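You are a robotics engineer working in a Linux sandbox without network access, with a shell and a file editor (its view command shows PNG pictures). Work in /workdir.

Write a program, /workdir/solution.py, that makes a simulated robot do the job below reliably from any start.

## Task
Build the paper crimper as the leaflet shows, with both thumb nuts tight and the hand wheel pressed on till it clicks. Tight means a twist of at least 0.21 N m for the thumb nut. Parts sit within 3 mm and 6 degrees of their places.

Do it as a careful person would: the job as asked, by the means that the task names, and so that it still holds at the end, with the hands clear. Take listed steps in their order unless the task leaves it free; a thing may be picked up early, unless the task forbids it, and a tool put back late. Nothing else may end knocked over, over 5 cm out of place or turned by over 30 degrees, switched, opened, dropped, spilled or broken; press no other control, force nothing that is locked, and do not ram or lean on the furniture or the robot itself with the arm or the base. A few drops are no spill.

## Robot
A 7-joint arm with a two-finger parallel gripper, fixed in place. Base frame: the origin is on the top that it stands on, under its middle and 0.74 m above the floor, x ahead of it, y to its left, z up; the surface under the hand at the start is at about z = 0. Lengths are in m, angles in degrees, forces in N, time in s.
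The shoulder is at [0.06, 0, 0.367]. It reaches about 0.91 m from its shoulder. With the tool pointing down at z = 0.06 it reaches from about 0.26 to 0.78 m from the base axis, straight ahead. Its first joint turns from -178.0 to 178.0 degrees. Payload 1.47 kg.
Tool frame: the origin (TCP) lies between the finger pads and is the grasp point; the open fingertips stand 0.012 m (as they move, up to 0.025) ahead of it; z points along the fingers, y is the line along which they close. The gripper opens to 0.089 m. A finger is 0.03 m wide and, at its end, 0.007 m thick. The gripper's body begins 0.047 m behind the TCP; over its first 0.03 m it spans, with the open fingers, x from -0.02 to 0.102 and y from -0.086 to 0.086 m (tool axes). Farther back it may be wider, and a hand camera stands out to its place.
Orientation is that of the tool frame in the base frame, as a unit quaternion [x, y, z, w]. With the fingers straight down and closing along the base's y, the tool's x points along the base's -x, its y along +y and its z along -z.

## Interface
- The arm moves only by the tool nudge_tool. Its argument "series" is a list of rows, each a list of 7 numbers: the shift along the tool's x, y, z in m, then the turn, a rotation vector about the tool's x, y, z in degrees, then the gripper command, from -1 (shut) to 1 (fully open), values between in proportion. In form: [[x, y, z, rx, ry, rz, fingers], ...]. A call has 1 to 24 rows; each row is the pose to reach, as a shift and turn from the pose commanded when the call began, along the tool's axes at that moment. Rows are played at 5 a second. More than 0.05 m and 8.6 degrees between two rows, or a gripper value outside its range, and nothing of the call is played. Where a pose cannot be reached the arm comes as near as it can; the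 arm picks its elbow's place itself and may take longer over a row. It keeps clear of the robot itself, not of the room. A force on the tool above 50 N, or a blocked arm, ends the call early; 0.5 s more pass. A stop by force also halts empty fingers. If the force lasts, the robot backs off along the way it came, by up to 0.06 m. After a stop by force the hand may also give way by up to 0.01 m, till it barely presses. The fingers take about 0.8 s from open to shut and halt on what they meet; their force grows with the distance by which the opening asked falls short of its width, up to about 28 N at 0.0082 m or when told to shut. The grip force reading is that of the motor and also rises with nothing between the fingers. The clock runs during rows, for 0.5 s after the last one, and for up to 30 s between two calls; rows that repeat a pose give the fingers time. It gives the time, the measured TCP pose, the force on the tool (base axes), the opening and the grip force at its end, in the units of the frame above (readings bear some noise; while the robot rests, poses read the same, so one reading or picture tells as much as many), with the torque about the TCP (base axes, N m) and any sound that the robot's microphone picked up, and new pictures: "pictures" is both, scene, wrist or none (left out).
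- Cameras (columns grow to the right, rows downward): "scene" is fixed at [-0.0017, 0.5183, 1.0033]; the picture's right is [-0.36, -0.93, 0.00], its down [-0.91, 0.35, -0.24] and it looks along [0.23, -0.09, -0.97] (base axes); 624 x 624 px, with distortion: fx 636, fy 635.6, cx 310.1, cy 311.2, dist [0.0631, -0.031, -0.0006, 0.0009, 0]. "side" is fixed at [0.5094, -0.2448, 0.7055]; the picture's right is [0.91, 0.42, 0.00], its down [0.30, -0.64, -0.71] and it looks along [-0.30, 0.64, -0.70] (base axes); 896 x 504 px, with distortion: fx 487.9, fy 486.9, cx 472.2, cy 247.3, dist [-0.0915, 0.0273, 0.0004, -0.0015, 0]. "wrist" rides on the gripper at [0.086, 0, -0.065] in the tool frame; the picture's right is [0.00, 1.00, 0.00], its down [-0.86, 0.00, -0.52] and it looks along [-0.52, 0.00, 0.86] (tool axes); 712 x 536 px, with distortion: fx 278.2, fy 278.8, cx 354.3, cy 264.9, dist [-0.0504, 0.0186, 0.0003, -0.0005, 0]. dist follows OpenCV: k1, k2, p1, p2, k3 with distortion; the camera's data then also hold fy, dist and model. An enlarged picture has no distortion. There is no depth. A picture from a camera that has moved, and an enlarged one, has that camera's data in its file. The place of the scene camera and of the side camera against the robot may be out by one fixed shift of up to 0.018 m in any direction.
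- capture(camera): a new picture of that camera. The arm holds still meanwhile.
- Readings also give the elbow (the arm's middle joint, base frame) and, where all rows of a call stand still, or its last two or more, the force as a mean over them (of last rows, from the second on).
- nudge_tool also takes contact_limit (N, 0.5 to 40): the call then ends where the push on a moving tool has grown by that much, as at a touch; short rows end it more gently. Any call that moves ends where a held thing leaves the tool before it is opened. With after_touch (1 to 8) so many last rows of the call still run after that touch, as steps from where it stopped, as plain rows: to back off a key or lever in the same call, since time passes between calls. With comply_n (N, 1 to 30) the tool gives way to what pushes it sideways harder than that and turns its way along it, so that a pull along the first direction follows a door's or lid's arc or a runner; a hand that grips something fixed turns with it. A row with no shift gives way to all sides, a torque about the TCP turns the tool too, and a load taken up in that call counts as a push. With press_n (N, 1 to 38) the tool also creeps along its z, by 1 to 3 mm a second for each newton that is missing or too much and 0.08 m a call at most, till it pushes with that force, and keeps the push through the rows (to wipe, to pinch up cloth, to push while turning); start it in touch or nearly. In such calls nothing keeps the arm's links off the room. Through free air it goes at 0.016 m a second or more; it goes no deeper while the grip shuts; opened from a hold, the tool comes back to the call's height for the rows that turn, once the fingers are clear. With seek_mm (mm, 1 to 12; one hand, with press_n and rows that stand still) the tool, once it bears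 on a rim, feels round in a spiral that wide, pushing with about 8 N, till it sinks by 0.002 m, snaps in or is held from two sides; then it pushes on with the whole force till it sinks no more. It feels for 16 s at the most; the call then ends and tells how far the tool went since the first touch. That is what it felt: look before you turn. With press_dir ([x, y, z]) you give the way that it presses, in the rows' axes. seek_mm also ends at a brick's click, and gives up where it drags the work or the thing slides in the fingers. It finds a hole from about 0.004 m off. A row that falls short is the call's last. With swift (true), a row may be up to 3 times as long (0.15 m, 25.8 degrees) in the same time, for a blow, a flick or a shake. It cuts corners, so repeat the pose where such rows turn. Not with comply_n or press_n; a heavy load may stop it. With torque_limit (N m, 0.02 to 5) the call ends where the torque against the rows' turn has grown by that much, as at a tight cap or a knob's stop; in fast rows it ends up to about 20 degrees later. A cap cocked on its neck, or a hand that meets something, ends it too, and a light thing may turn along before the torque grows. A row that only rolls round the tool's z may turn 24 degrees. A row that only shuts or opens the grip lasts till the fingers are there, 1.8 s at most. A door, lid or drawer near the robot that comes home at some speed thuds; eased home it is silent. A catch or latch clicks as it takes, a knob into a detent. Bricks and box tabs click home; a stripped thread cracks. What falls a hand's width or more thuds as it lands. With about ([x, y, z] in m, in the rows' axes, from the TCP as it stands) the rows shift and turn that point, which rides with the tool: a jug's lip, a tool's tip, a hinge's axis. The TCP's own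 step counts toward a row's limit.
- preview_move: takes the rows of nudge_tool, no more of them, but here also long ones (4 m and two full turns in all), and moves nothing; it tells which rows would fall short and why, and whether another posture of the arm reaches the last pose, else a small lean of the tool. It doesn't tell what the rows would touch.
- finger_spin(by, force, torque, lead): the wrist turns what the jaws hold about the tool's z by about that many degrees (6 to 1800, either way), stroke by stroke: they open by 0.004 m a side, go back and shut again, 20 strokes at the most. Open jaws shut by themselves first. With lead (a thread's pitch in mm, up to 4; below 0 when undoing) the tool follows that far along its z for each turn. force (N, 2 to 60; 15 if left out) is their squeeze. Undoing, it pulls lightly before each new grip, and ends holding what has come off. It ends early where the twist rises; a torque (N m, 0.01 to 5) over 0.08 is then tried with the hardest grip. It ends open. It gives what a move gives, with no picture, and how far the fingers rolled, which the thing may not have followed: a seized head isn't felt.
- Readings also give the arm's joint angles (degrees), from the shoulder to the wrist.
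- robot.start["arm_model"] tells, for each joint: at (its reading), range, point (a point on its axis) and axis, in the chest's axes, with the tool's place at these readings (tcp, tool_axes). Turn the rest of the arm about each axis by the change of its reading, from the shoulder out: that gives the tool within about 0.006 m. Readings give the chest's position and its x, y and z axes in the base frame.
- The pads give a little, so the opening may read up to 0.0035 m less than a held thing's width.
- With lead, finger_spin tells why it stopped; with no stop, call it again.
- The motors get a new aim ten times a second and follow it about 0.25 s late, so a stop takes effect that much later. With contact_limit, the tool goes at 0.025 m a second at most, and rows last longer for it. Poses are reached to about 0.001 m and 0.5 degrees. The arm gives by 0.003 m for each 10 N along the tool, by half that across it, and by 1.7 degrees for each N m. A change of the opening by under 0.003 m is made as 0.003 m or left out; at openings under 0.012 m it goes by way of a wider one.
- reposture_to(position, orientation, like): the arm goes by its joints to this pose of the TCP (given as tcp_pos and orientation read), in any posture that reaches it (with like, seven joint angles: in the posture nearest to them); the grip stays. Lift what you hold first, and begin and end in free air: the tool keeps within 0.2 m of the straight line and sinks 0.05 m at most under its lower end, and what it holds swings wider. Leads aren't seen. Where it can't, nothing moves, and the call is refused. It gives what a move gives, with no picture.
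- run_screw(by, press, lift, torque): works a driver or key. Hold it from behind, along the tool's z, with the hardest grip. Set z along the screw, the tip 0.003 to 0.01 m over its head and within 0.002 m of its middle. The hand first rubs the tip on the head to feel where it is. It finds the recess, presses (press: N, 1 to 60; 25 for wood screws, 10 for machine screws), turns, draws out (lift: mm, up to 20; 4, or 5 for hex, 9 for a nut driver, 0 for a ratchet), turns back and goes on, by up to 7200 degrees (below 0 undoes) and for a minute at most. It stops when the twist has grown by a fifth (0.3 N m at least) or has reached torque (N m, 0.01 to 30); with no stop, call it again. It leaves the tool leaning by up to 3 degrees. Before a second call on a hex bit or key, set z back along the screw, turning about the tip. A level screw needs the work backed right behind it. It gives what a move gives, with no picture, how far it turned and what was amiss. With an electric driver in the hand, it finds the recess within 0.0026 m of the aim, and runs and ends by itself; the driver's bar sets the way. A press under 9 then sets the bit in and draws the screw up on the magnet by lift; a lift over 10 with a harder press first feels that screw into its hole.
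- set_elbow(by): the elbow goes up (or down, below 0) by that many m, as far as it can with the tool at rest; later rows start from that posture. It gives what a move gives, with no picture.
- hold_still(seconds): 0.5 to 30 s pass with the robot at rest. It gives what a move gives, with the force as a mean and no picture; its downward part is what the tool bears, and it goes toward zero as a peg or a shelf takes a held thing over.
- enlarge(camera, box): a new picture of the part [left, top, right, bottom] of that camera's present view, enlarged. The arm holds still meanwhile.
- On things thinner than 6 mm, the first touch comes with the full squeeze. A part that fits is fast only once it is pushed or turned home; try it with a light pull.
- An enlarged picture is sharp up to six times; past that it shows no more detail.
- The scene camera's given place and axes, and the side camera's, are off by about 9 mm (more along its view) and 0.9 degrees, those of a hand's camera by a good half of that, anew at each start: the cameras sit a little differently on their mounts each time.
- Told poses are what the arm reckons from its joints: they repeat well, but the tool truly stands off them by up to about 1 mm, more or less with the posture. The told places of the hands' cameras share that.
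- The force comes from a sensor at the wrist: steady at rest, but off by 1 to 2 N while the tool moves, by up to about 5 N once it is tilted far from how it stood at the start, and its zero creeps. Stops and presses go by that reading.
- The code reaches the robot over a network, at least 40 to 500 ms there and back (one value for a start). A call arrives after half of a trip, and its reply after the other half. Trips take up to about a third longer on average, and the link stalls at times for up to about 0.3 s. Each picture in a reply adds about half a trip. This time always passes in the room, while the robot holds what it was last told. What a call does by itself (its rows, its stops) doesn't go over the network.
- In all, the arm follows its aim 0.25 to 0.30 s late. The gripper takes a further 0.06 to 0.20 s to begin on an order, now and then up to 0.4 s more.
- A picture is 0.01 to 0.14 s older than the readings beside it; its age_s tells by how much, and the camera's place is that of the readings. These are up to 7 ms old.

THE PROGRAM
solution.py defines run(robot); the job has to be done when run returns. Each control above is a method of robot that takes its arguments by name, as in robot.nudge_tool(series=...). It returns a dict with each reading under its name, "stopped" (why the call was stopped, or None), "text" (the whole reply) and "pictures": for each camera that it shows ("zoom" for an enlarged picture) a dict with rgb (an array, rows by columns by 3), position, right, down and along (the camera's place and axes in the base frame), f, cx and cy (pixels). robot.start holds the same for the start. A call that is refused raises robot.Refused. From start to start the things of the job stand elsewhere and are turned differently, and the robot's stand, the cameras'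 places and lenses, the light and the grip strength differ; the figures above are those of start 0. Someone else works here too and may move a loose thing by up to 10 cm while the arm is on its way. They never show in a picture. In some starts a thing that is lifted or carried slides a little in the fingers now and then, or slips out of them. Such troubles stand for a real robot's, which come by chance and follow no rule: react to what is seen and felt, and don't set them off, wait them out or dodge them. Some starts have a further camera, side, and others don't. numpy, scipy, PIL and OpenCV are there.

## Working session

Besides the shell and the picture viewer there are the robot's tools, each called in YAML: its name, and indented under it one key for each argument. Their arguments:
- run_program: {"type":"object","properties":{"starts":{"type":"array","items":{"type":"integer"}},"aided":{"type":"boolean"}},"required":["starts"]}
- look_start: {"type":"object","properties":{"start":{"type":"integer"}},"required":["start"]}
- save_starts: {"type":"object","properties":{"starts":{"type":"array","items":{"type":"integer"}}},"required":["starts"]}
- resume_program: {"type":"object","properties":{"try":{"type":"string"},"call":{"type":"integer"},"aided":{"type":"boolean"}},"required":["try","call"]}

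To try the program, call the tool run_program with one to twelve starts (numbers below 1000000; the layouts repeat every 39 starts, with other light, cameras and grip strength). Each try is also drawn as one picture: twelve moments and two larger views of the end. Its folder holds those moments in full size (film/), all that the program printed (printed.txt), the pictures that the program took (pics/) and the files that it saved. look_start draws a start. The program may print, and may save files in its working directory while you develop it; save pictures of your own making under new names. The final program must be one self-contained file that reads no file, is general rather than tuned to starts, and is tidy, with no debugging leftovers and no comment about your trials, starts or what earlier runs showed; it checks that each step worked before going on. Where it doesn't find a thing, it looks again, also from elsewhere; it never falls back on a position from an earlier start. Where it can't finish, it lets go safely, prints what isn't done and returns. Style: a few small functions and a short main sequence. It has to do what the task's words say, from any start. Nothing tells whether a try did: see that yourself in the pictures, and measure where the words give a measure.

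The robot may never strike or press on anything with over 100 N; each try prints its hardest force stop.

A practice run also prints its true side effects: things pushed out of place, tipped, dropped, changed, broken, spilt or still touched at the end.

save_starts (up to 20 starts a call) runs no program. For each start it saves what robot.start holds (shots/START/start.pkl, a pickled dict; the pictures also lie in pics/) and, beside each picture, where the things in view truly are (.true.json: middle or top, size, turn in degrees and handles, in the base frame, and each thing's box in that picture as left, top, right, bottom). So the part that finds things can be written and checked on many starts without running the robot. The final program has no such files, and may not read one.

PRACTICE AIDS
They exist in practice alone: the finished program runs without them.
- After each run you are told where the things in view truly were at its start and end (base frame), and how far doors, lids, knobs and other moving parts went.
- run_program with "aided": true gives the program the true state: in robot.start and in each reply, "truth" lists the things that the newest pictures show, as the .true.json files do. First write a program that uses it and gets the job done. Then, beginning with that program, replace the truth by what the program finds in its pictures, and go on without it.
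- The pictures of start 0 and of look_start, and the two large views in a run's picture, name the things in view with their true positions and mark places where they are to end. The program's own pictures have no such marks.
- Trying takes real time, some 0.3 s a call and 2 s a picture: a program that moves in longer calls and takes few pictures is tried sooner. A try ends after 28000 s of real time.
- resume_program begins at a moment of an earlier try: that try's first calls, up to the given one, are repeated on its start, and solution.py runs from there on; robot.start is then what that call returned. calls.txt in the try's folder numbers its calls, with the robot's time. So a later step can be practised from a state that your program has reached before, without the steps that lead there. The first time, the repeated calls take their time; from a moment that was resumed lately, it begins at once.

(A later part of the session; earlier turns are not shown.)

```bash
cd /workdir; for n in 'bearing tray' 'roller tray' 'crimper leaflet' 'hand wheel' 'drive roller'; do grep -A40 "== $n" tab.txt | cut -c1-100; done; tail -40 tab.txt | cut -c1-220
```

```text
== bearing tray
0 [([0.28, 0.6, 0.006], -90.0, 0)] {(0.27, 0.25, 0.012)}
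1 [([0.28, 0.6, 0.006], -90.0, 0)] {(0.27, 0.25, 0.012)}
2 [([0.279, 0.597, 0.006], -90.0, 0)] {(0.27, 0.25, 0.012)}
3 [] set()
4 [([0.28, 0.6, 0.006], -90.0, 0)] {(0.27, 0.25, 0.012)}
5 [] set()
6 [] set()
7 [] set()
8 [] set()
9 [([0.278, 0.601, 0.006], -90.0, 0)] {(0.27, 0.25, 0.012)}
10 [([0.28, 0.6, 0.006], -90.0, 0)] {(0.27, 0.25, 0.012)}
11 [([0.28, 0.55, 0.006], -90.0, 0)] {(0.27, 0.25, 0.012)}
12 [] set()
13 [] set()
14 [([0.28, 0.5, 0.006], -90.0, 0)] {(0.27, 0.25, 0.012)}
15 [] set()
16 [([0.28, 0.5, 0.006], -90.0, 0)] {(0.27, 0.25, 0.012)}
17 [] set()
18 [] set()
19 [] set()
20 [] set()
21 [([0.28, 0.55, 0.006], -90.0, 0)] {(0.27, 0.25, 0.012)}
22 [] set()
23 [([0.28, 0.6, 0.006], -90.0, 0)] {(0.27, 0.25, 0.012)}
24 [] set()
25 [] set()
26 [] set()
27 [([0.291, 0.598, 0.006], -93.0, 0)] {(0.27, 0.25, 0.012)}
28 [([0.28, 0.5, 0.006], -90.0, 0)] {(0.27, 0.25, 0.012)}
29 [([0.28, 0.6, 0.006], -90.0, 0)] {(0.27, 0.25, 0.012)}
30 [] set()
31 [([0.622, 0.226, 0.006], -135.0, 0)] {(0.27, 0.25, 0.012)}
32 [([0.29, 0.504, 0.006], -91.0, 0)] {(0.27, 0.25, 0.012)}
33 [([0.28, 0.5, 0.006], -90.0, 0)] {(0.27, 0.25, 0.012)}
34 [] set()
35 [([0.28, 0.55, 0.006], -90.0, 0)] {(0.27, 0.25, 0.012)}
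36 [] set()
37 [] set()
38 [([0.28, 0.6, 0.006], -90.0, 0)] {(0.27, 0.25, 0.012)}
39 [([0.28, 0.6, 0.006], -90.0, 0)] {(0.27, 0.25, 0.012)}
== roller tray
0 [] set()
1 [] set()
2 [] set()
3 [] set()
4 [] set()
5 [] set()
6 [] set()
7 [([0.285, 0.087, 0.01], -90.0, 0)] {(0.27, 0.26, 0.02)}
8 [([0.256, -0.139, 0.01], -136.0, 0)] {(0.27, 0.26, 0.02)}
9 [] set()
10 [] set()
11 [] set()
12 [] set()
13 [] set()
14 [] set()
15 [] set()
16 [] set()
17 [] set()
18 [] set()
19 [] set()
20 [] set()
21 [] set()
22 [] set()
23 [] set()
24 [] set()
25 [] set()
26 [] set()
27 [] set()
28 [] set()
29 [] set()
30 [] set()
31 [] set()
32 [] set()
33 [] set()
34 [] set()
35 [] set()
36 [] set()
37 [([0.285, 0.037, 0.01], -90.0, 0)] {(0.27, 0.26, 0.02)}
38 [] set()
39 [] set()
== crimper leaflet
0 [] set()
1 [] set()
2 [] set()
3 [([0.538, 0.313, 0.133], -91.0, 0)] {(0.42, 0.193, 0.265)}
4 [] set()
5 [] set()
6 [([0.557, 0.257, 0.133], -84.0, 0)] {(0.42, 0.193, 0.265)}
7 [] set()
8 [] set()
9 [] set()
10 [] set()
11 [] set()
12 [([0.55, 0.367, 0.133], -88.0, 0)] {(0.42, 0.193, 0.265)}
13 [([0.535, 0.355, 0.133], -90.0, 0)] {(0.42, 0.193, 0.265)}
14 [] set()
15 [([0.561, 0.334, 0.133], -91.0, 0)] {(0.42, 0.193, 0.265)}
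16 [] set()
17 [([0.553, 0.305, 0.133], -90.0, 0)] {(0.42, 0.193, 0.265)}
18 [([0.563, 0.235, 0.133], -93.0, 0)] {(0.42, 0.193, 0.265)}
19 [([0.557, 0.368, 0.133], -87.0, 0)] {(0.42, 0.193, 0.265)}
20 [([0.544, 0.251, 0.133], -88.0, 0)] {(0.42, 0.193, 0.265)}
21 [] set()
22 [] set()
23 [] set()
24 [] set()
25 [([0.551, 0.297, 0.133], -89.0, 0)] {(0.42, 0.193, 0.265)}
26 [] set()
27 [] set()
28 [] set()
29 [] set()
30 [([0.562, 0.34, 0.133], -89.0, 0)] {(0.42, 0.193, 0.265)}
31 [] set()
32 [] set()
33 [] set()
34 [([0.566, 0.376, 0.133], -92.0, 0)] {(0.42, 0.193, 0.265)}
35 [] set()
36 [([0.545, 0.325, 0.133], -87.0, 0)] {(0.42, 0.193, 0.265)}
37 [] set()
38 [] set()
39 [] set()
== hand wheel
0 [([0.358, -0.014, 0.029], 180.0, 90)] {(0.05, 0.05, 0.026)}
1 [([0.351, -0.009, 0.029], -179.0, 90)] {(0.05, 0.05, 0.026)}
2 [([0.358, -0.014, 0.029], 180.0, 90)] {(0.05, 0.05, 0.026)}
3 [([0.352, -0.074, 0.029], 179.0, 90)] {(0.05, 0.05, 0.026)}
4 [([0.354, -0.013, 0.029], -179.0, 90)] {(0.05, 0.05, 0.026)}
5 [([0.36, -0.112, 0.029], 179.0, 90)] {(0.05, 0.05, 0.026)}
6 [([0.36, -0.117, 0.029], -180.0, 90)] {(0.05, 0.05, 0.026)}
7 [([0.358, -0.014, 0.029], 180.0, 90)] {(0.05, 0.05, 0.026)}
8 [([0.234, -0.262, 0.029], 134.0, 90)] {(0.05, 0.05, 0.026)}
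9 [([0.35, -0.015, 0.029], 179.0, 90)] {(0.05, 0.05, 0.026)}
10 [([0.358, -0.014, 0.029], 180.0, 90)] {(0.05, 0.05, 0.026)}
11 [([0.358, -0.064, 0.029], 180.0, 90)] {(0.05, 0.05, 0.026)}
12 [([0.358, -0.014, 0.029], 180.0, 90)] {(0.05, 0.05, 0.026)}
13 [([0.358, -0.014, 0.029], 180.0, 90)] {(0.05, 0.05, 0.026)}
14 [([0.358, -0.119, 0.029], 179.0, 90)] {(0.05, 0.05, 0.026)}
15 [([0.358, -0.014, 0.029], 180.0, 90)] {(0.05, 0.05, 0.026)}
16 [([0.358, -0.114, 0.029], -180.0, 90)] {(0.05, 0.05, 0.026)}
17 [([0.356, -0.053, 0.029], -179.0, 90)] {(0.05, 0.05, 0.026)}
18 [([0.358, -0.114, 0.029], 180.0, 90)] {(0.05, 0.05, 0.026)}
19 [([0.348, -0.005, 0.029], 176.0, 90)] {(0.05, 0.05, 0.026)}
20 [([0.344, -0.121, 0.029], 176.0, 90)] {(0.05, 0.05, 0.026)}
21 [([0.358, -0.064, 0.029], 180.0, 90)] {(0.05, 0.05, 0.026)}
22 [([0.342, -0.013, 0.029], 177.0, 90)] {(0.05, 0.05, 0.026)}
23 [([0.361, -0.008, 0.029], 179.0, 90)] {(0.05, 0.05, 0.026)}
24 [([0.361, 0.002, 0.029], -177.0, 90)] {(0.05, 0.05, 0.026)}
25 [([0.351, -0.07, 0.029], -179.0, 90)] {(0.05, 0.05, 0.026)}
26 [([0.358, -0.014, 0.029], 180.0, 90)] {(0.05, 0.05, 0.026)}
27 [([0.358, -0.014, 0.029], 180.0, 90)] {(0.05, 0.05, 0.026)}
28 [([0.364, -0.114, 0.029], 180.0, 90)] {(0.05, 0.05, 0.026)}
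29 [([0.358, -0.014, 0.029], 180.0, 90)] {(0.05, 0.05, 0.026)}
30 [([0.363, -0.009, 0.029], -178.0, 90)] {(0.05, 0.05, 0.026)}
31 [([0.244, -0.263, 0.029], 135.0, 90)] {(0.05, 0.05, 0.026)}
32 [([0.352, -0.115, 0.029], 178.0, 90)] {(0.05, 0.05, 0.026)}
33 [([0.358, -0.114, 0.029], 180.0, 90)] {(0.05, 0.05, 0.026)}
34 [([0.358, -0.014, 0.029], 180.0, 90)] {(0.05, 0.05, 0.026)}
35 [([0.352, -0.067, 0.029], -179.0, 90)] {(0.05, 0.05, 0.026)}
36 [([0.358, -0.064, 0.029], -180.0, 90)] {(0.05, 0.05, 0.026)}
37 [([0.358, -0.064, 0.029], 180.0, 90)] {(0.05, 0.05, 0.026)}
38 [([0.358, -0.014, 0.029], 180.0, 90)] {(0.05, 0.05, 0.026)}
39 [([0.358, -0.014, 0.029], 180.0, 90)] {(0.05, 0.05, 0.026)}
== drive roller
0 [([0.201, 0.084, 0.022], 180.0, 90)] {(0.036, 0.036, 0.206)}
1 [([0.192, 0.085, 0.022], -179.0, 90)] {(0.036, 0.036, 0.206)}
2 [([0.201, 0.084, 0.022], 180.0, 90)] {(0.036, 0.036, 0.206)}
3 [([0.196, 0.026, 0.022], 179.0, 90)] {(0.036, 0.036, 0.206)}
4 [([0.195, 0.081, 0.022], -179.0, 90)] {(0.036, 0.036, 0.206)}
5 [([0.205, -0.011, 0.022], 179.0, 90)] {(0.036, 0.036, 0.206)}
6 [([0.202, -0.02, 0.022], -180.0, 90)] {(0.036, 0.036, 0.206)}
7 [([0.201, 0.084, 0.022], 180.0, 90)] {(0.036, 0.036, 0.206)}
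8 [([0.196, -0.081, 0.022], 134.0, 90)] {(0.036, 0.036, 0.206)}
9 [([0.194, 0.085, 0.022], 179.0, 90)] {(0.036, 0.036, 0.206)}
10 [([0.201, 0.084, 0.022], 180.0, 90)] {(0.036, 0.036, 0.206)}
11 [([0.201, 0.034, 0.022], 180.0, 90)] {(0.036, 0.036, 0.206)}
12 [([0.201, 0.084, 0.022], 180.0, 90)] {(0.036, 0.036, 0.206)}
13 [([0.201, 0.084, 0.022], 180.0, 90)] {(0.036, 0.036, 0.206)}
14 [([0.202, -0.019, 0.022], 179.0, 90)] {(0.036, 0.036, 0.206)}
15 [([0.201, 0.084, 0.022], 180.0, 90)] {(0.036, 0.036, 0.206)}
16 [([0.201, -0.016, 0.022], 180.0, 90)] {(0.036, 0.036, 0.206)}
17 [([0.198, 0.043, 0.022], -179.0, 90)] {(0.036, 0.036, 0.206)}
18 [([0.201, -0.016, 0.022], 180.0, 90)] {(0.036, 0.036, 0.206)}
19 [([0.197, 0.102, 0.022], 176.0, 90)] {(0.036, 0.036, 0.206)}
20 [([0.193, -0.013, 0.022], 176.0, 90)] {(0.036, 0.036, 0.206)}
21 [([0.201, 0.034, 0.022], 180.0, 90)] {(0.036, 0.036, 0.206)}
22 [([0.19, 0.092, 0.022], 177.0, 90)] {(0.036, 0.036, 0.206)}
23 [([0.205, 0.093, 0.022], 179.0, 90)] {(0.036, 0.036, 0.206)}
24 [([0.199, 0.091, 0.022], -177.0, 90)] {(0.036, 0.036, 0.206)}
25 [([0.192, 0.025, 0.022], -179.0, 90)] {(0.036, 0.036, 0.206)}
26 [([0.201, 0.084, 0.022], 180.0, 90)] {(0.036, 0.036, 0.206)}
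27 [([0.201, 0.084, 0.022], 180.0, 90)] {(0.036, 0.036, 0.206)}
28 [([0.207, -0.015, 0.022], 180.0, 90)] {(0.036, 0.036, 0.206)}
29 [([0.201, 0.084, 0.022], 180.0, 90)] {(0.036, 0.036, 0.206)}
30 [([0.202, 0.082, 0.022], -178.0, 90)] {(0.036, 0.036, 0.206)}
31 [([0.201, -0.083, 0.022], 135.0, 90)] {(0.036, 0.036, 0.206)}
32 [([0.199, -0.011, 0.022], 178.0, 90)] {(0.036, 0.036, 0.206)}
33 [([0.201, -0.016, 0.022], 180.0, 90)] {(0.036, 0.036, 0.206)}
34 [([0.201, 0.084, 0.022], 180.0, 90)] {(0.036, 0.036, 0.206)}
35 [([0.193, 0.028, 0.022], -179.0, 90)] {(0.036, 0.036, 0.206)}
36 [([0.201, 0.034, 0.022], 180.0, 90)] {(0.036, 0.036, 0.206)}
37 [([0.201, 0.034, 0.022], 180.0, 90)] {(0.036, 0.036, 0.206)}
38 [([0.201, 0.084, 0.022], 180.0, 90)] {(0.036, 0.036, 0.206)}
39 [([0.201, 0.084, 0.022], 180.0, 90)] {(0.036, 0.036, 0.206)}
0 [0.0144, 0.4806, 0.3192] ['scene', 'wrist', 'side'] [([-0.0, 0.52, 1.0], 636.0, (624, 624)), ([-0.07, 0.48, 0.38], 278.2, (536, 712)), ([0.51, -0.24, 0.71], 487.9, (504, 896))]
1 [0.1735, 0.3685, 0.29] ['scene', 'wrist', 'side'] [([-0.16, 0.53, 1.36], 825.5, (624, 624)), ([0.09, 0.37, 0.36], 278.2, (536, 712)), ([0.53, -0.23, 0.76], 508.4, (504, 896))]
2 [0.0528, 0.4963, 0.3346] ['scene', 'wrist', 'side'] [([-0.12, 0.75, 1.33], 798.6, (624, 624)), ([-0.03, 0.5, 0.4], 278.2, (536, 712)), ([0.34, -0.33, 0.68], 479.1, (504, 896))]
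3 [0.3965, 0.3577, 0.354] ['scene', 'wrist', 'side'] [([-0.09, 0.33, 1.04], 613.9, (624, 624)), ([0.31, 0.36, 0.42], 278.2, (536, 712)), ([-0.3, 0.8, 0.72], 652.2, (504, 896))]
4 [0.0243, 0.4966, 0.2637] ['scene', 'wrist', 'side'] [([0.05, 0.59, 1.02], 569.9, (624, 624)), ([-0.06, 0.5, 0.33], 278.2, (536, 712)), ([0.24, -0.37, 0.7], 519.1, (504, 896))]
5 [-0.1609, 0.4906, 0.2898] ['scene', 'wrist', 'side'] [([0.01, 0.5, 1.05], 561.6, (624, 624)), ([-0.25, 0.49, 0.36], 278.2, (536, 712)), ([0.49, -0.39, 0.66], 485.6, (504, 896))]
6 [0.4369, 0.1861, 0.2992] ['scene', 'wrist', 'side'] [([-0.05, 0.3, 1.06], 634.4, (624, 624)), ([0.35, 0.19, 0.36], 278.2, (536, 712)), ([0.13, -0.54, 0.62], 558.2, (504, 896))]
7 [0.4002, 0.1408, 0.3183] ['scene', 'wrist', 'side'] [([-0.03, 0.55, 1.05], 578.5, (624, 624)), ([0.31, 0.14, 0.38], 278.2, (536, 712)), ([0.54, 0.79, 0.93], 480.8, (504, 896))]
8 [0.333, 0.1449, 0.327] ['scene', 'wrist', 'side'] [([0.33, 0.27, 1.03], 586.7, (624, 624)), ([0.25, 0.14, 0.39], 278.2, (536, 712)), ([0.9, 0.28, 0.84], 565.1, (504, 896))]
9 [0.1216, 0.4085, 0.2998] ['scene', 'wrist', 'side'] [([0.23, 0.55, 1.02], 596.1, (624, 624)), ([0.03, 0.41, 0.37], 278.2, (536, 712)), ([-0.28, 0.85, 0.67], 652.2, (504, 896))]
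10 [0.1141, 0.4981, 0.354] ['scene', 'wrist', 'side'] [([0.52, 0.42, 1.02], 592.9, (624, 624)), ([0.03, 0.5, 0.42], 278.2, (536, 712)), ([-0.17, 0.6, 1.35], 652.2, (504, 896))]
11 [0.3258, 0.4209, 0.2822] ['scene', 'wrist', 'side'] [([0.06, 0.64, 0.68], 291.1, (624, 624)), ([0.24, 0.42, 0.35], 278.2, (536, 712)), ([-0.04, 0.76, 0.89], 562.3, (504, 896))]
12 [0.2565, 0.3088, 0.347] ['scene', 'wrist', 'side'] [([0.39, 0.62, 1.02], 537.6, (624, 624)), ([0.17, 0.31, 0.41], 278.2, (536, 712)), ([0.03, -0.33, 0.73], 615.1, (504, 896))]
13 [0.4264, 0.3211, 0.3506] ['scene', 'wrist', 'side'] [([-0.12, 0.4, 1.01], 631.9, (624, 624)), ([0.34, 0.32, 0.42], 278.2, (536, 712)), ([0.19, -0.39, 0.69], 538.3, (504, 896))]
14 [0.1341, 0.3538, 0.2985] ['scene', 'wrist', 'side'] [([0.45, 0.37, 0.98], 543.7, (624, 624)), ([0.05, 0.35, 0.36], 278.2, (536, 712)), ([0.09, -0.33, 0.81], 590.8, (504, 896))]
15 [0.2726, 0.28, 0.3574] ['scene', 'wrist', 'side'] [([0.42, 0.48, 1.38], 736.2, (624, 624)), ([0.19, 0.28, 0.42], 278.2, (536, 712)), ([0.03, 0.85, 0.87], 526.3, (504, 896))]
16 [0.2287, 0.3905, 0.2831] ['scene', 'wrist', 'side'] [([0.43, 0.11, 1.4], 765.0, (624, 624)), ([0.14, 0.39, 0.35], 278.2, (536, 712)), ([0.05, -0.49, 0.68], 555.1, (504, 896))]
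17 [0.3305, 0.2343, 0.2665] ['scene', 'wrist', 'side'] [([-0.15, 0.72, 0.88], 691.4, (624, 624)), ([0.25, 0.23, 0.33], 278.2, (536, 712)), ([0.12, -0.76, 0.8], 652.2, (504, 896))]
18 [0.4416, 0.1384, 0.2878] ['scene', 'wrist', 'side'] [([0.04, 0.19, 1.05], 537.4, (624, 624)), ([0.35, 0.14, 0.35], 278.2, (536, 712)), ([-0.09, 0.73, 0.85], 505.5, (504, 896))]
19 [0.3326, 0.3061, 0.2573] ['scene', 'wrist', 'side'] [([-0.14, 0.79, 0.81], 714.6, (624, 624)), ([0.25, 0.31, 0.32], 278.2, (536, 712)), ([0.49, 0.84, 0.81], 552.4, (504, 896))]
20 [0.4299, 0.1743, 0.3017] ['scene', 'wrist', 'side'] [([-0.06, 0.73, 0.86], 650.3, (624, 624)), ([0.34, 0.17, 0.37], 278.2, (536, 712)), ([0.31, -0.39, 0.8], 543.4, (504, 896))]
21 [0.0121, 0.4559, 0.2855] ['scene', 'wrist', 'side'] [([0.39, 0.5, 0.68], 281.3, (624, 624)), ([-0.07, 0.46, 0.35], 278.2, (536, 712)), ([0.08, -0.39, 0.74], 524.1, (504, 896))]
22 [-0.1059, 0.3942, 0.2719] ['scene', 'wrist', 'side'] [([-0.02, 0.64, 1.01], 620.6, (624, 624)), ([-0.19, 0.4, 0.34], 278.2, (536, 712)), ([0.47, -0.25, 0.81], 507.1, (504, 896))]
23 [-0.0334, 0.4258, 0.2714] ['scene', 'wrist', 'side'] [([-0.01, 0.52, 1.04], 569.4, (624, 624)), ([-0.12, 0.43, 0.34], 278.2, (536, 712)), ([0.36, -0.3, 0.8], 507.5, (504, 896))]
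24 [-0.1009, 0.4137, 0.2686] ['scene', 'wrist', 'side'] [([0.02, 0.47, 1.04], 613.2, (624, 624)), ([-0.19, 0.41, 0.33], 278.2, (536, 712)), ([0.51, -0.13, 0.84], 474.0, (504, 896))]
25 [0.2698, 0.2763, 0.3474] ['scene', 'wrist', 'side'] [([0.42, 0.11, 1.0], 539.9, (624, 624)), ([0.18, 0.28, 0.41], 278.2, (536, 712)), ([-0.21, 0.77, 0.76], 592.5, (504, 896))]
26 [0.0261, 0.4014, 0.3432] ['scene', 'wrist', 'side'] [([0.06, 0.6, 0.99], 559.1, (624, 624)), ([-0.06, 0.4, 0.41], 278.2, (536, 712)), ([0.3, -0.34, 0.69], 504.9, (504, 896))]
27 [0.0467, 0.4734, 0.274] ['scene', 'wrist', 'side'] [([0.01, 0.58, 1.03], 599.0, (624, 624)), ([-0.04, 0.47, 0.34], 278.2, (536, 712)), ([0.34, -0.53, 1.07], 652.2, (504, 896))]
28 [0.3061, 0.3951, 0.3294] ['scene', 'wrist', 'side'] [([-0.3, 0.76, 0.72], 733.9, (624, 624)), ([0.22, 0.39, 0.39], 278.2, (536, 712)), ([0.21, -0.47, 0.72], 525.0, (504, 896))]
29 [0.1615, 0.4867, 0.3135] ['scene', 'wrist', 'side'] [([0.01, 0.85, 0.91], 670.9, (624, 624)), ([0.08, 0.49, 0.38], 278.2, (536, 712)), ([0.47, -0.33, 0.71], 520.4, (504, 896))]
30 [0.4715, 0.2214, 0.2797] ['scene', 'wrist', 'side'] [([-0.01, 0.27, 1.06], 560.7, (624, 624)), ([0.39, 0.22, 0.35], 278.2, (536, 712)), ([0.53, 0.81, 0.91], 482.2, (504, 896))]
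31 [0.3269, 0.3709, 0.2935] ['scene', 'wrist', 'side'] [([0.33, 0.39, 1.04], 546.4, (624, 624)), ([0.24, 0.37, 0.36], 278.2, (536, 712)), ([0.02, -0.57, 0.64], 540.2, (504, 896))]
32 [0.205, 0.435, 0.3608] ['scene', 'wrist', 'side'] [([0.48, 0.38, 1.0], 551.4, (624, 624)), ([0.12, 0.44, 0.43], 278.2, (536, 712)), ([0.09, -0.35, 0.8], 496.2, (504, 896))]
33 [0.2329, 0.3836, 0.2763] ['scene', 'wrist', 'side'] [([0.39, 0.49, 0.52], 282.1, (624, 624)), ([0.15, 0.38, 0.34], 278.2, (536, 712)), ([0.53, 0.7, 0.91], 495.9, (504, 896))]
34 [0.4939, 0.2044, 0.2688] ['scene', 'wrist', 'side'] [([0.01, 0.44, 1.05], 631.1, (624, 624)), ([0.41, 0.2, 0.33], 278.2, (536, 712)), ([0.33, -0.37, 0.69], 522.0, (504, 896))]
35 [0.1203, 0.4268, 0.3567] ['scene', 'wrist', 'side'] [([0.43, 0.2, 1.07], 569.5, (624, 624)), ([0.03, 0.43, 0.42], 278.2, (536, 712)), ([-0.03, 0.79, 0.93], 548.7, (504, 896))]
36 [0.4069, 0.2287, 0.336] ['scene', 'wrist', 'side'] [([-0.07, 0.3, 1.02], 582.5, (624, 624)), ([0.32, 0.23, 0.4], 278.2, (536, 712)), ([-0.35, 0.8, 0.62], 652.2, (504, 896))]
37 [0.3685, 0.1329, 0.2723] ['scene', 'wrist', 'side'] [([-0.1, 0.44, 1.02], 609.9, (624, 624)), ([0.28, 0.13, 0.34], 278.2, (536, 712)), ([0.11, -0.73, 0.87], 652.2, (504, 896))]
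38 [0.1336, 0.4653, 0.3275] ['scene', 'wrist', 'side'] [([0.41, 0.49, 1.05], 521.7, (624, 624)), ([0.05, 0.47, 0.39], 278.2, (536, 712)), ([-0.11, 0.5, 1.39], 652.2, (504, 896))]
39 [0.1803, 0.3565, 0.2787] ['scene', 'wrist', 'side'] [([-0.23, 0.48, 1.3], 825.5, (624, 624)), ([0.09, 0.36, 0.34], 278.2, (536, 712)), ([-0.28, 0.75, 0.77], 580.3, (504, 896))]
```

```bash
cd /workdir; for n in 'brass saddle' 'white spacer' 'black keeper' 'thumb nut' 'top roller' 'crimper bridge'; do grep -A40 "== $n" tab.txt | cut -d'{' -f1 | head -14; done
python3 -c "
from PIL import Image
ims=[Image.open(f'shots/{s}/pics/000_scene.png').convert('RGB').resize((400,400)) for s in range(20)]
W=Image.new('RGB',(2000,1600))
for i,m in enumerate(ims): W.paste(m,(i%5*400,i//5*400))
W.save('pics/m1.png')
"
```

```text
== brass saddle
0 [([0.2, 0.63, 0.012], -90.0, 0), ([0.27, 0.51, 0.012], -90.0, 0)] 
1 [([0.2, 0.63, 0.012], -90.0, 0), ([0.27, 0.51, 0.012], -90.0, 0)] 
2 [([0.2, 0.628, 0.012], -90.0, 0), ([0.269, 0.507, 0.012], -90.0, 0)] 
3 [([0.2, 0.58, 0.012], -90.0, 0), ([0.27, 0.46, 0.012], -90.0, 0)] 
4 [([0.2, 0.63, 0.012], -90.0, 0), ([0.27, 0.51, 0.012], -90.0, 0)] 
5 [([0.2, 0.53, 0.012], -90.0, 0), ([0.27, 0.41, 0.012], -90.0, 0)] 
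6 [([0.21, 0.535, 0.012], -90.0, 0), ([0.281, 0.415, 0.012], -90.0, 0)] 
7 [([0.195, 0.624, 0.012], -89.0, 0), ([0.267, 0.506, 0.012], -89.0, 0)] 
8 [([0.587, 0.304, 0.012], -135.0, 0), ([0.552, 0.17, 0.012], -135.0, 0)] 
9 [([0.198, 0.631, 0.012], -90.0, 0), ([0.268, 0.511, 0.012], -90.0, 0)] 
10 [([0.2, 0.63, 0.012], -90.0, 0), ([0.27, 0.51, 0.012], -90.0, 0)] 
11 [([0.2, 0.58, 0.012], -90.0, 0), ([0.27, 0.46, 0.012], -90.0, 0)] 
12 [([0.2, 0.63, 0.012], -90.0, 0), ([0.27, 0.51, 0.012], -90.0, 0)] 
== white spacer
0 [([0.27, 0.69, 0.022], -90.0, 0), ([0.27, 0.57, 0.022], -90.0, 0)] 
1 [([0.27, 0.69, 0.022], -90.0, 0), ([0.27, 0.57, 0.022], -90.0, 0)] 
2 [([0.27, 0.687, 0.022], -90.0, 0), ([0.269, 0.567, 0.022], -90.0, 0)] 
3 [([0.27, 0.64, 0.022], -90.0, 0), ([0.27, 0.52, 0.022], -90.0, 0)] 
4 [([0.27, 0.69, 0.022], -90.0, 0), ([0.27, 0.57, 0.022], -90.0, 0)] 
5 [([0.27, 0.59, 0.022], -90.0, 0), ([0.27, 0.47, 0.022], -90.0, 0)] 
6 [([0.28, 0.595, 0.022], -90.0, 0), ([0.28, 0.475, 0.022], -90.0, 0)] 
7 [([0.263, 0.686, 0.022], -89.0, 0), ([0.266, 0.566, 0.022], -89.0, 0)] 
8 [([0.679, 0.297, 0.022], -135.0, 0), ([0.594, 0.212, 0.022], -135.0, 0)] 
9 [([0.268, 0.691, 0.022], -90.0, 0), ([0.268, 0.571, 0.022], -90.0, 0)] 
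10 [([0.27, 0.69, 0.022], -90.0, 0), ([0.27, 0.57, 0.022], -90.0, 0)] 
11 [([0.27, 0.64, 0.022], -90.0, 0), ([0.27, 0.52, 0.022], -90.0, 0)] 
12 [([0.27, 0.69, 0.022], -90.0, 0), ([0.27, 0.57, 0.022], -90.0, 0)] 
== black keeper
0 [([0.2, 0.51, 0.013], -90.0, 0), ([0.2, 0.69, 0.013], -90.0, 0)] 
1 [([0.2, 0.51, 0.013], -90.0, 0), ([0.2, 0.69, 0.013], -90.0, 0)] 
2 [([0.199, 0.508, 0.013], -90.0, 0), ([0.2, 0.688, 0.013], -90.0, 0)] 
3 [([0.2, 0.46, 0.013], -90.0, 0), ([0.2, 0.64, 0.013], -90.0, 0)] 
4 [([0.2, 0.51, 0.013], -90.0, 0), ([0.2, 0.69, 0.013], -90.0, 0)] 
5 [([0.2, 0.41, 0.013], -90.0, 0), ([0.2, 0.59, 0.013], -90.0, 0)] 
6 [([0.211, 0.415, 0.013], -90.0, 0), ([0.21, 0.595, 0.013], -90.0, 0)] 
7 [([0.197, 0.504, 0.013], -89.0, 0), ([0.193, 0.684, 0.013], -89.0, 0)] 
8 [([0.502, 0.219, 0.013], -135.0, 0), ([0.629, 0.346, 0.013], -135.0, 0)] 
9 [([0.198, 0.511, 0.013], -90.0, 0), ([0.198, 0.691, 0.013], -90.0, 0)] 
10 [([0.2, 0.51, 0.013], -90.0, 0), ([0.2, 0.69, 0.013], -90.0, 0)] 
11 [([0.2, 0.46, 0.013], -90.0, 0), ([0.2, 0.64, 0.013], -90.0, 0)] 
12 [([0.2, 0.51, 0.013], -90.0, 0), ([0.2, 0.69, 0.013], -90.0, 0)] 
== thumb nut
0 [([0.27, 0.63, 0.012], 180.0, 0), ([0.2, 0.57, 0.012], 180.0, 0)] 
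1 [([0.27, 0.63, 0.012], 180.0, 0), ([0.2, 0.57, 0.012], 180.0, 0)] 
2 [([0.27, 0.627, 0.012], 180.0, 0), ([0.199, 0.568, 0.012], 180.0, 0)] 
3 [([0.27, 0.58, 0.012], 180.0, 0), ([0.2, 0.52, 0.012], 180.0, 0)] 
4 [([0.27, 0.63, 0.012], 180.0, 0), ([0.2, 0.57, 0.012], 180.0, 0)] 
5 [([0.27, 0.53, 0.012], 180.0, 0), ([0.2, 0.47, 0.012], 180.0, 0)] 
6 [([0.28, 0.535, 0.012], -180.0, 0), ([0.21, 0.475, 0.012], -180.0, 0)] 
7 [([0.265, 0.626, 0.012], -179.0, 0), ([0.196, 0.564, 0.012], -179.0, 0)] 
8 [([0.636, 0.255, 0.012], 135.0, 0), ([0.544, 0.262, 0.012], 135.0, 0)] 
9 [([0.268, 0.631, 0.012], -180.0, 0), ([0.198, 0.571, 0.012], -180.0, 0)] 
10 [([0.27, 0.63, 0.012], 180.0, 0), ([0.2, 0.57, 0.012], 180.0, 0)] 
11 [([0.27, 0.58, 0.012], 180.0, 0), ([0.2, 0.52, 0.012], 180.0, 0)] 
12 [([0.27, 0.63, 0.012], 180.0, 0), ([0.2, 0.57, 0.012], 180.0, 0)] 
== top roller
0 [([0.274, 0.095, 0.022], 180.0, 90)] 
1 [([0.265, 0.097, 0.022], -179.0, 90)] 
2 [([0.274, 0.095, 0.022], 180.0, 90)] 
3 [([0.269, 0.036, 0.022], 179.0, 90)] 
4 [([0.268, 0.094, 0.022], -179.0, 90)] 
5 [([0.278, -0.001, 0.022], 179.0, 90)] 
6 [([0.275, -0.008, 0.022], -180.0, 90)] 
7 [([0.274, 0.095, 0.022], 180.0, 90)] 
8 [([0.254, -0.126, 0.022], 134.0, 90)] 
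9 [([0.267, 0.095, 0.022], 179.0, 90)] 
10 [([0.274, 0.095, 0.022], 180.0, 90)] 
11 [([0.274, 0.045, 0.022], 180.0, 90)] 
12 [([0.274, 0.095, 0.022], 180.0, 90)] 
== crimper bridge
0 [([0.36, 0.117, 0.018], -90.0, 0)] 
1 [([0.35, 0.121, 0.018], -89.0, 0)] 
2 [([0.36, 0.117, 0.018], -90.0, 0)] 
3 [([0.355, 0.057, 0.018], -91.0, 0)] 
4 [([0.353, 0.118, 0.018], -89.0, 0)] 
5 [([0.365, 0.019, 0.018], -91.0, 0)] 
6 [([0.361, 0.014, 0.018], -90.0, 0)] 
7 [([0.36, 0.117, 0.018], -90.0, 0)] 
8 [([0.33, -0.173, 0.018], -136.0, 0)] 
9 [([0.354, 0.116, 0.018], -91.0, 0)] 
10 [([0.36, 0.117, 0.018], -90.0, 0)] 
11 [([0.36, 0.067, 0.018], -90.0, 0)] 
12 [([0.36, 0.117, 0.018], -90.0, 0)] 
```

View /workdir/pics/m1.png

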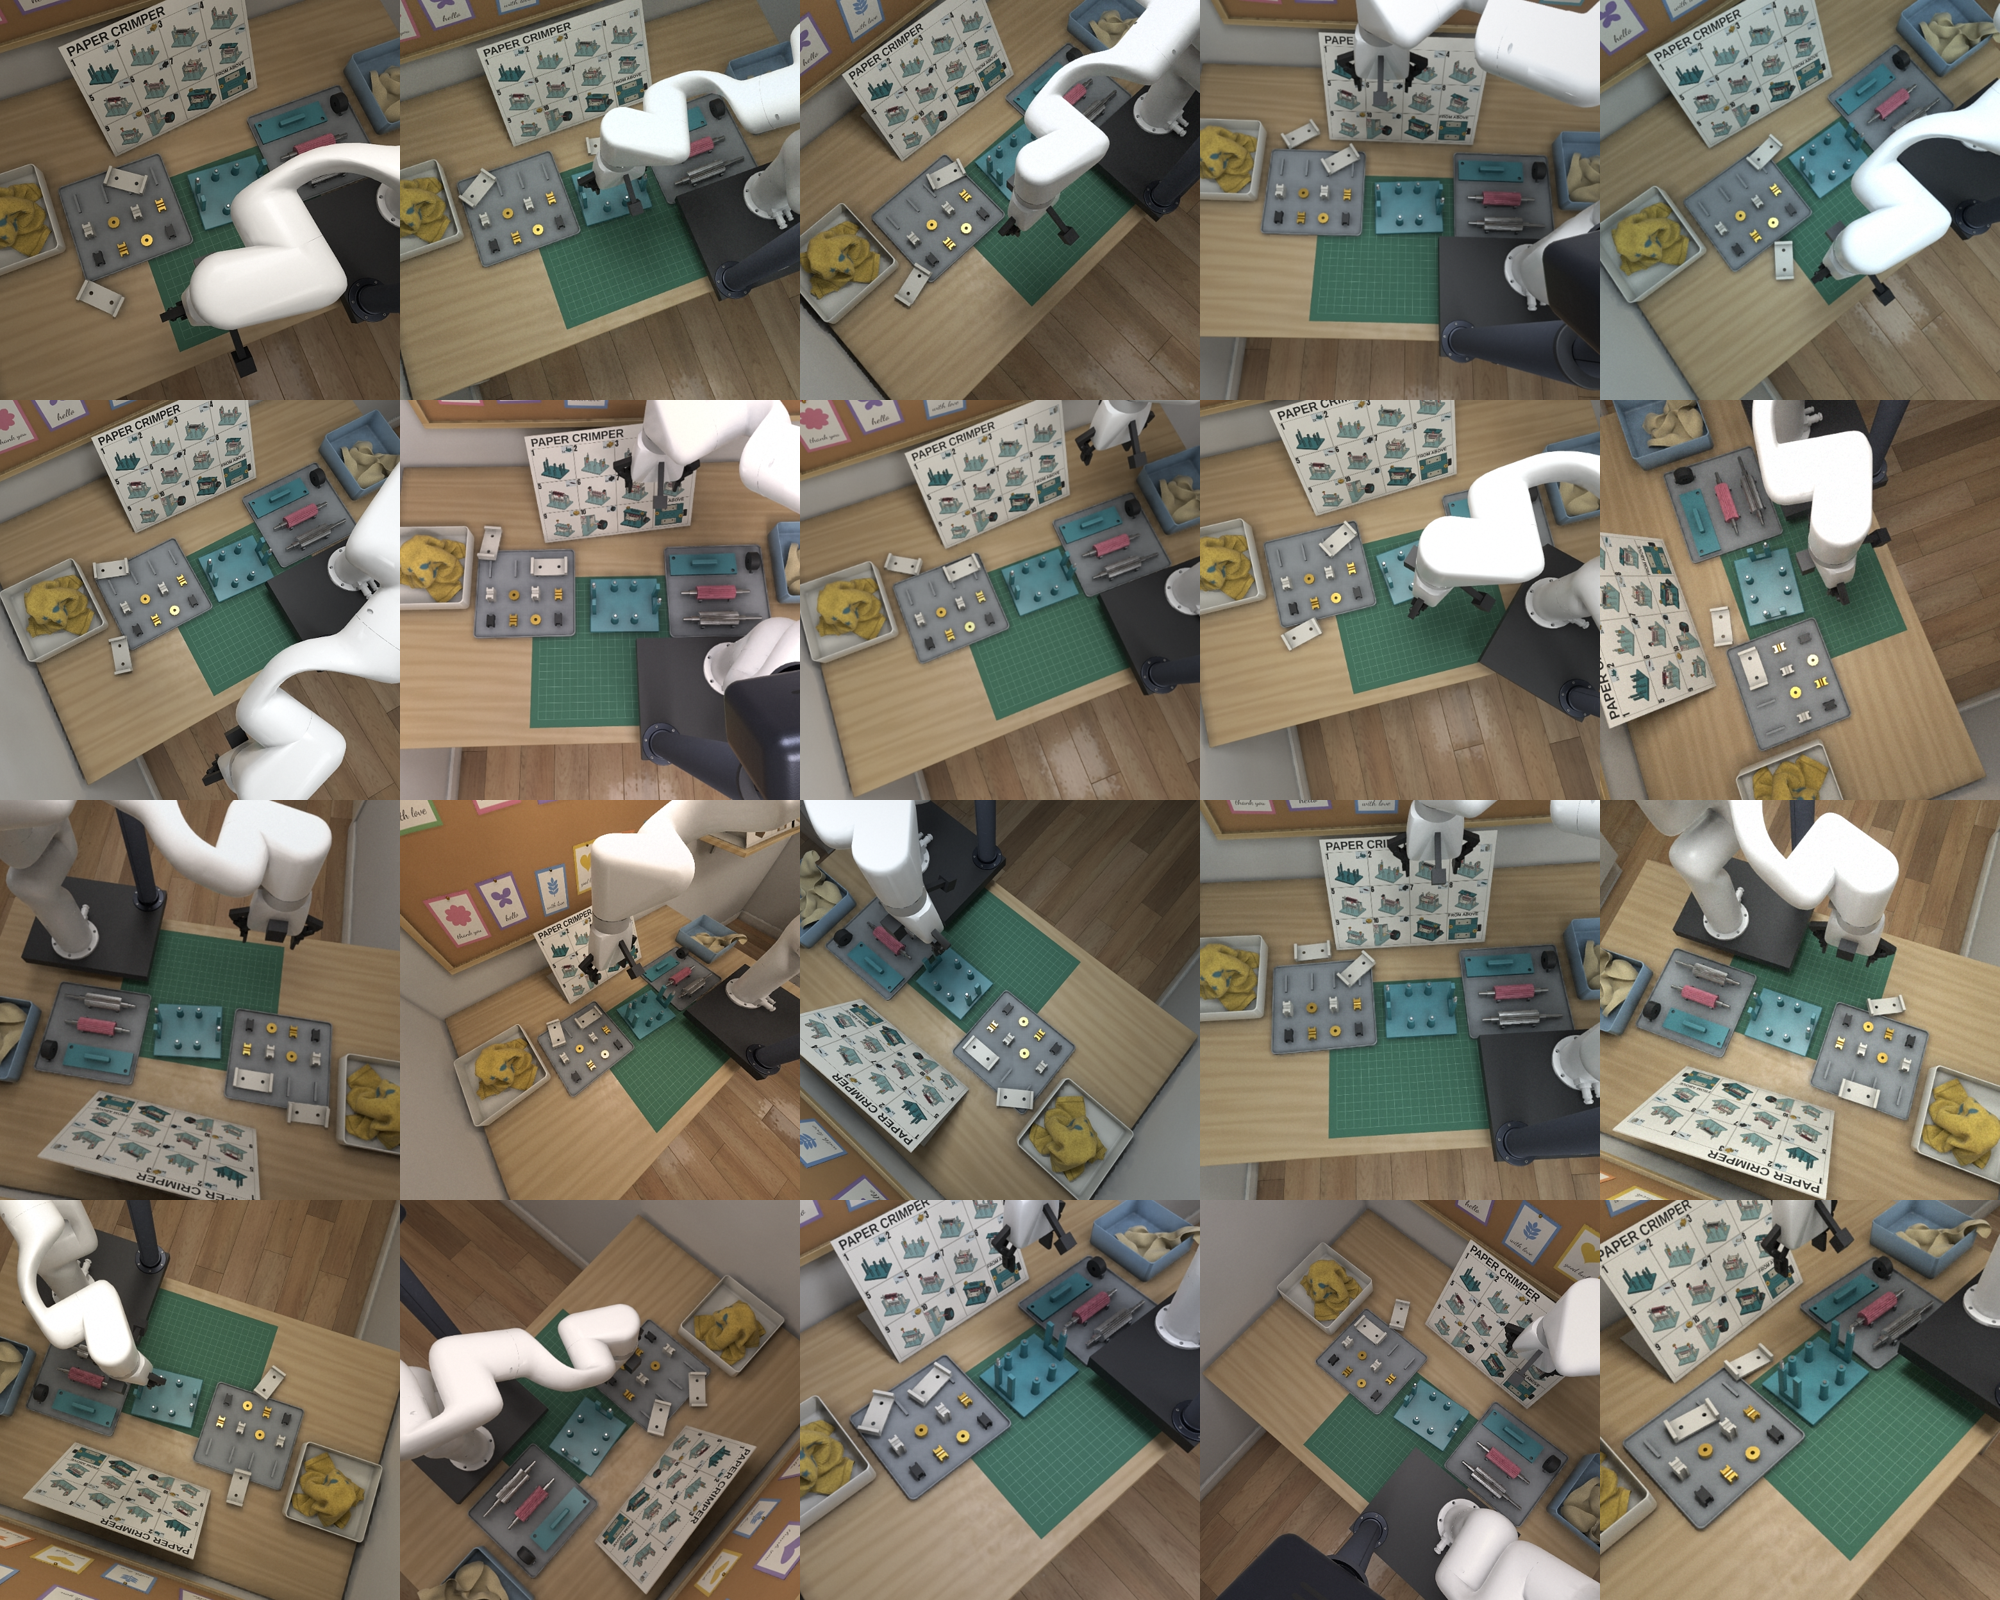

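```bash
cd /workdir; cat > lib.py <<'E'
import numpy as np, cv2, pickle, json
from scipy.spatial.transform import Rotation as Rot
from PIL import Image

def down(yaw=0.0, tilt=0.0):
    """fingers down; yaw about base z; tilt about tool y"""
    return Rot.from_euler('z',yaw,degrees=True).as_matrix() @ np.diag([-1.,1,-1]) @ Rot.from_euler('y',tilt,degrees=True).as_matrix()

class Arm:
    def __init__(s, robot):
        s.r=robot; s.last=robot.start; s.g=1.0
    @property
    def p(s): return np.array(s.last['tcp_pos'],float)
    @property
    def R(s): return Rot.from_quat(s.last['orientation']).as_matrix()
    def go(s,p=None,R=None,g=None,step=0.04,astep=8.0,hold=0,**kw):
        p=s.p if p is None else np.array(p,float); R=s.R if R is None else R
        if g is not None: s.g=g
        while True:
            d=s.R.T@(p-s.p); w=Rot.from_matrix(s.R.T@R).as_rotvec(degrees=True)
            n=int(max(1,np.ceil(np.linalg.norm(d)/step),np.ceil(np.linalg.norm(w)/astep)))
            m=min(n,24-hold)
            rows=[[*(d*(i+1)/n),*(w*(i+1)/n),s.g] for i in range(m)]
            if m==n: rows+= [rows[-1]]*hold
            s.last=s.r.nudge_tool(series=[[float(x) for x in r] for r in rows],**kw)
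            if m==n or s.last['stopped']: break
        if s.last['stopped']: print('STOP',s.last['stopped'])
        return s.last
    def brief(s,tag=''):
        l=s.last
        print(tag,'t',l['clock'],'p',l['tcp_pos'],'q',l['orientation'],'F',l['contact_force'],'T',l['ft_torque'],'op',l['opening'],l['grip_force'],'j',l.get('joint angles'))

def save(pic,name):
    Image.fromarray(pic['rgb']).save(name+'.png')
    pickle.dump({k:v for k,v in pic.items() if k!='rgb'},open(name+'.pkl','wb'))
E
cat lib.py > solution.py; cat >> solution.py <<'E'

def run(robot):
    a=Arm(robot)
    print([m for m in dir(robot) if not m.startswith('_')])
    print(robot.start.keys())
    print(robot.start.get('truth'))
    r=a.go([0.33,0.34,0.34],down(0,-15),pictures='wrist'); print(r['text']); print(r.keys())
    r=robot.enlarge(camera='wrist',box=[178,134,534,402]); print(r['text']); print({k:v for k,v in r['pictures']['zoom'].items() if k!='rgb'}, r['pictures']['zoom']['rgb'].shape)
    r=a.go([0.33,0.34,0.30],down(0,-30),pictures='wrist'); print(r['text'])
    r=robot.enlarge(camera='wrist',box=[178,134,534,402]); print(r['text'])
E
```

```text
(no output)
```

run_program:
  starts: [0]
  aided: true

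```text
start 0: the program ran to its end; ended at 5 s after 4 calls; force stops 0; side effects: none; picture: runs/004_start0/film.png
truly, at the start (base frame, m): crimper frame middle [0.242, 0.335, 0.065], turned -94.0 degrees; brass saddle middle [0.2, 0.63, 0.012], turned -90.0 degrees; brass saddle middle [0.27, 0.51, 0.012], turned -90.0 degrees; white spacer middle [0.27, 0.69, 0.022], turned -90.0 degrees; white spacer middle [0.27, 0.57, 0.022], turned -90.0 degrees; black keeper middle [0.2, 0.51, 0.013], turned -90.0 degrees; black keeper middle [0.2, 0.69, 0.013], turned -90.0 degrees; drive roller middle [0.201, 0.084, 0.022], turned 180.0 degrees; top roller middle [0.274, 0.095, 0.022], turned 180.0 degrees; feed table middle [0.359, 0.568, 0.022], turned 54.0 degrees; feed table middle [0.112, 0.712, 0.017], turned 45.0 degrees; crimper bridge middle [0.36, 0.117, 0.018], turned -90.0 degrees; thumb nut middle [0.27, 0.63, 0.012], turned 180.0 degrees; thumb nut middle [0.2, 0.57, 0.012], turned 180.0 degrees; hand wheel middle [0.358, -0.014, 0.029], turned 180.0 degrees; bearing tray middle [0.28, 0.6, 0.006], turned -90.0 degrees
truly, at the end (base frame, m): crimper frame middle [0.242, 0.335, 0.065], turned -94.0 degrees; brass saddle middle [0.2, 0.63, 0.012], turned -90.0 degrees; brass saddle middle [0.27, 0.51, 0.012], turned -90.0 degrees; white spacer middle [0.27, 0.69, 0.022], turned -90.0 degrees; white spacer middle [0.27, 0.57, 0.022], turned -90.0 degrees; black keeper middle [0.2, 0.51, 0.013], turned -90.0 degrees; black keeper middle [0.2, 0.69, 0.013], turned -90.0 degrees; drive roller middle [0.201, 0.084, 0.022], turned 180.0 degrees; top roller middle [0.274, 0.095, 0.022], turned 180.0 degrees; feed table middle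 [0.359, 0.568, 0.022], turned 54.0 degrees; feed table middle [0.112, 0.712, 0.017], turned 45.0 degrees; crimper bridge middle [0.36, 0.117, 0.018], turned -90.0 degrees; thumb nut middle [0.27, 0.63, 0.012], turned 180.0 degrees; thumb nut middle [0.2, 0.57, 0.012], turned 180.0 degrees; hand wheel middle [0.358, -0.014, 0.029], turned 180.0 degrees; crimper leaflet middle [0.556, 0.377, 0.133], turned -83.0 degrees
.0, 'tilt': 90, 'foot_top_z': [0.003, 0.041]}, {'name': 'feed table', 'centre': [0.359, 0.568, 0.022], 'size': [0.1, 0.048, 0.02], 'yaw': 54.0, 'tilt': 0, 'foot_top_z': [0.012, 0.032]}, {'name': 'feed table', 'centre': [0.112, 0.712, 0.017], 'size': [0.1, 0.048, 0.02], 'yaw': 45.0, 'tilt': 7, 'foot_top_z': [0.0, 0.033]}, {'name': 'crimper bridge', 'centre': [0.36, 0.117, 0.018], 'size': [0.182, 0.06, 0.028], 'yaw': -90.0, 'tilt': 0, 'foot_top_z': [0.004, 0.032]}, {'name': 'thumb nut', 'centre': [0.27, 0.63, 0.012], 'size': [0.028, 0.028, 0.015], 'yaw': 180.0, 'tilt': 0, 'foot_top_z': [0.004, 0.019]}, {'name': 'thumb nut', 'centre': [0.2, 0.57, 0.012], 'size': [0.028, 0.028, 0.015], 'yaw': 180.0, 'tilt': 0, 'foot_top_z': [0.004, 0.019]}, {'name': 'hand wheel', 'centre': [0.358, -0.014, 0.029], 'size': [0.05, 0.05, 0.026], 'yaw': 180.0, 'tilt': 90, 'foot_top_z': [0.002, 0.056]}, {'name': 'bearing tray', 'centre': [0.28, 0.6, 0.006], 'size': [0.27, 0.25, 0.012], 'yaw': -90.0, 'tilt': 0, 'foot_top_z': [0.0, 0.012]}]
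clock: 2.7
tcp_pos: [0.3301, 0.3405, 0.3405]
orientation: [-0.002, 0.992, 0.001, 0.13]
contact_force: [-0.2, 0.1, 0.0]
ft_torque: [0.0, -0.03, 0.0]
opening: 0.0887
grip_force: 0.1
joint angles: [73.0, -13.5, -14.9, 131.1, -19.5, 55.4, -111.8]
elbow: [0.0672, -0.0222, 0.664]
joints allow a turn about the tool's z of: [290.0, -70.0]
chest position: [-0.0003, 0.0001, 0.3668]
chest axes: [[1.0, -0.0001, 0.0], [0.0001, 1.0, 0.0], [0.0, 0.0, 1.0]]
dict_keys(['stopped', 'text', 'clock', 'tcp_pos', 'orientation', 'contact_force', 'ft_torque', 'opening', 'grip_force', 'joint angles', 'elbow', "joints allow a turn about the tool's z of", 'chest position', 'chest axes', 'truth', 'pictures'])
1.95 times; it has an f, cx and cy of its own
{'position': array([0.2292, 0.341 , 0.3816]), 'right': array([-5.1e-03,  1.0e+00,  2.0e-04]), 'down': array([0.6939, 0.0034, 0.72  ]), 'along': array([ 0.72  ,  0.0038, -0.694 ]), 'f': 542.1, 'cx': 352.0, 'cy': 263.2, 'age_s': 0.023} (539, 712, 3)
clock: 4.3
tcp_pos: [0.3302, 0.3397, 0.2996]
orientation: [0.002, 0.966, -0.002, 0.258]
contact_force: [-0.1, -0.2, -0.4]
ft_torque: [0.02, -0.04, 0.01]
opening: 0.0887
grip_force: 0.1
joint angles: [69.5, -13.1, -7.8, 141.0, -41.5, 44.9, -89.8]
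elbow: [0.0611, -0.017, 0.6642]
joints allow a turn about the tool's z of: [270.0, -90.0]
chest position: [-0.0003, 0.0001, 0.3668]
chest axes: [[1.0, 0.0, 0.0], [0.0, 1.0, 0.0], [0.0, 0.0, 1.0]]
1.95 times; it has an f, cx and cy of its own
```

```bash
cd /workdir; ls -R runs/004_start0; cat runs/004_start0/calls.txt; head -c 900 runs/004_start0/printed.txt
```

```text
runs/004_start0:
calls.txt
film
film.png
pics
printed.txt
solution.py

runs/004_start0/film:
00_0s.png
01_0s.png
02_0s.png
03_0s.png
04_0s.png
05_0s.png
06_5s.png
07_5s.png
08_5s.png
09_5s.png
10_5s.png
11_5s.png

runs/004_start0/pics:
000_scene.json
000_scene.png
000_side.json
000_side.png
000_wrist.json
000_wrist.png
001_wrist.json
001_wrist.png
002_zoom.json
002_zoom.png
003_wrist.json
003_wrist.png
004_zoom.json
004_zoom.png
1 2.7 s nudge_tool
2 3.0 s enlarge
3 4.3 s nudge_tool
4 4.6 s enlarge
['Refused', 'start']
dict_keys(['stopped', 'text', 'clock', 'tcp_pos', 'orientation', 'contact_force', 'ft_torque', 'opening', 'grip_force', 'joint angles', 'elbow', 'chest position', 'chest axes', 'truth', 'pictures', 'arm_model'])
[{'name': 'crimper frame', 'centre': [0.242, 0.335, 0.065], 'size': [0.184, 0.15, 0.129], 'yaw': -94.0, 'tilt': 0, 'foot_top_z': [0.0, 0.129]}, {'name': 'brass saddle', 'centre': [0.2, 0.63, 0.012], 'size': [0.019, 0.032, 0.016], 'yaw': -90.0, 'tilt': 0, 'foot_top_z': [0.004, 0.02]}, {'name': 'brass saddle', 'centre': [0.27, 0.51, 0.012], 'size': [0.019, 0.032, 0.016], 'yaw': -90.0, 'tilt': 0, 'foot_top_z': [0.004, 0.02]}, {'name': 'white spacer', 'centre': [0.27, 0.69, 0.022], 'size': [0.019, 0.032, 0.036], 'yaw': -90.0, 'tilt': 0, 'foot_top_z': [0.004, 0.041]}, {'name': 'white spacer', 'centre': [0.27, 0.57, 0.022], 'size': [0.019, 0.032, 0.036], 'yaw': -90
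```

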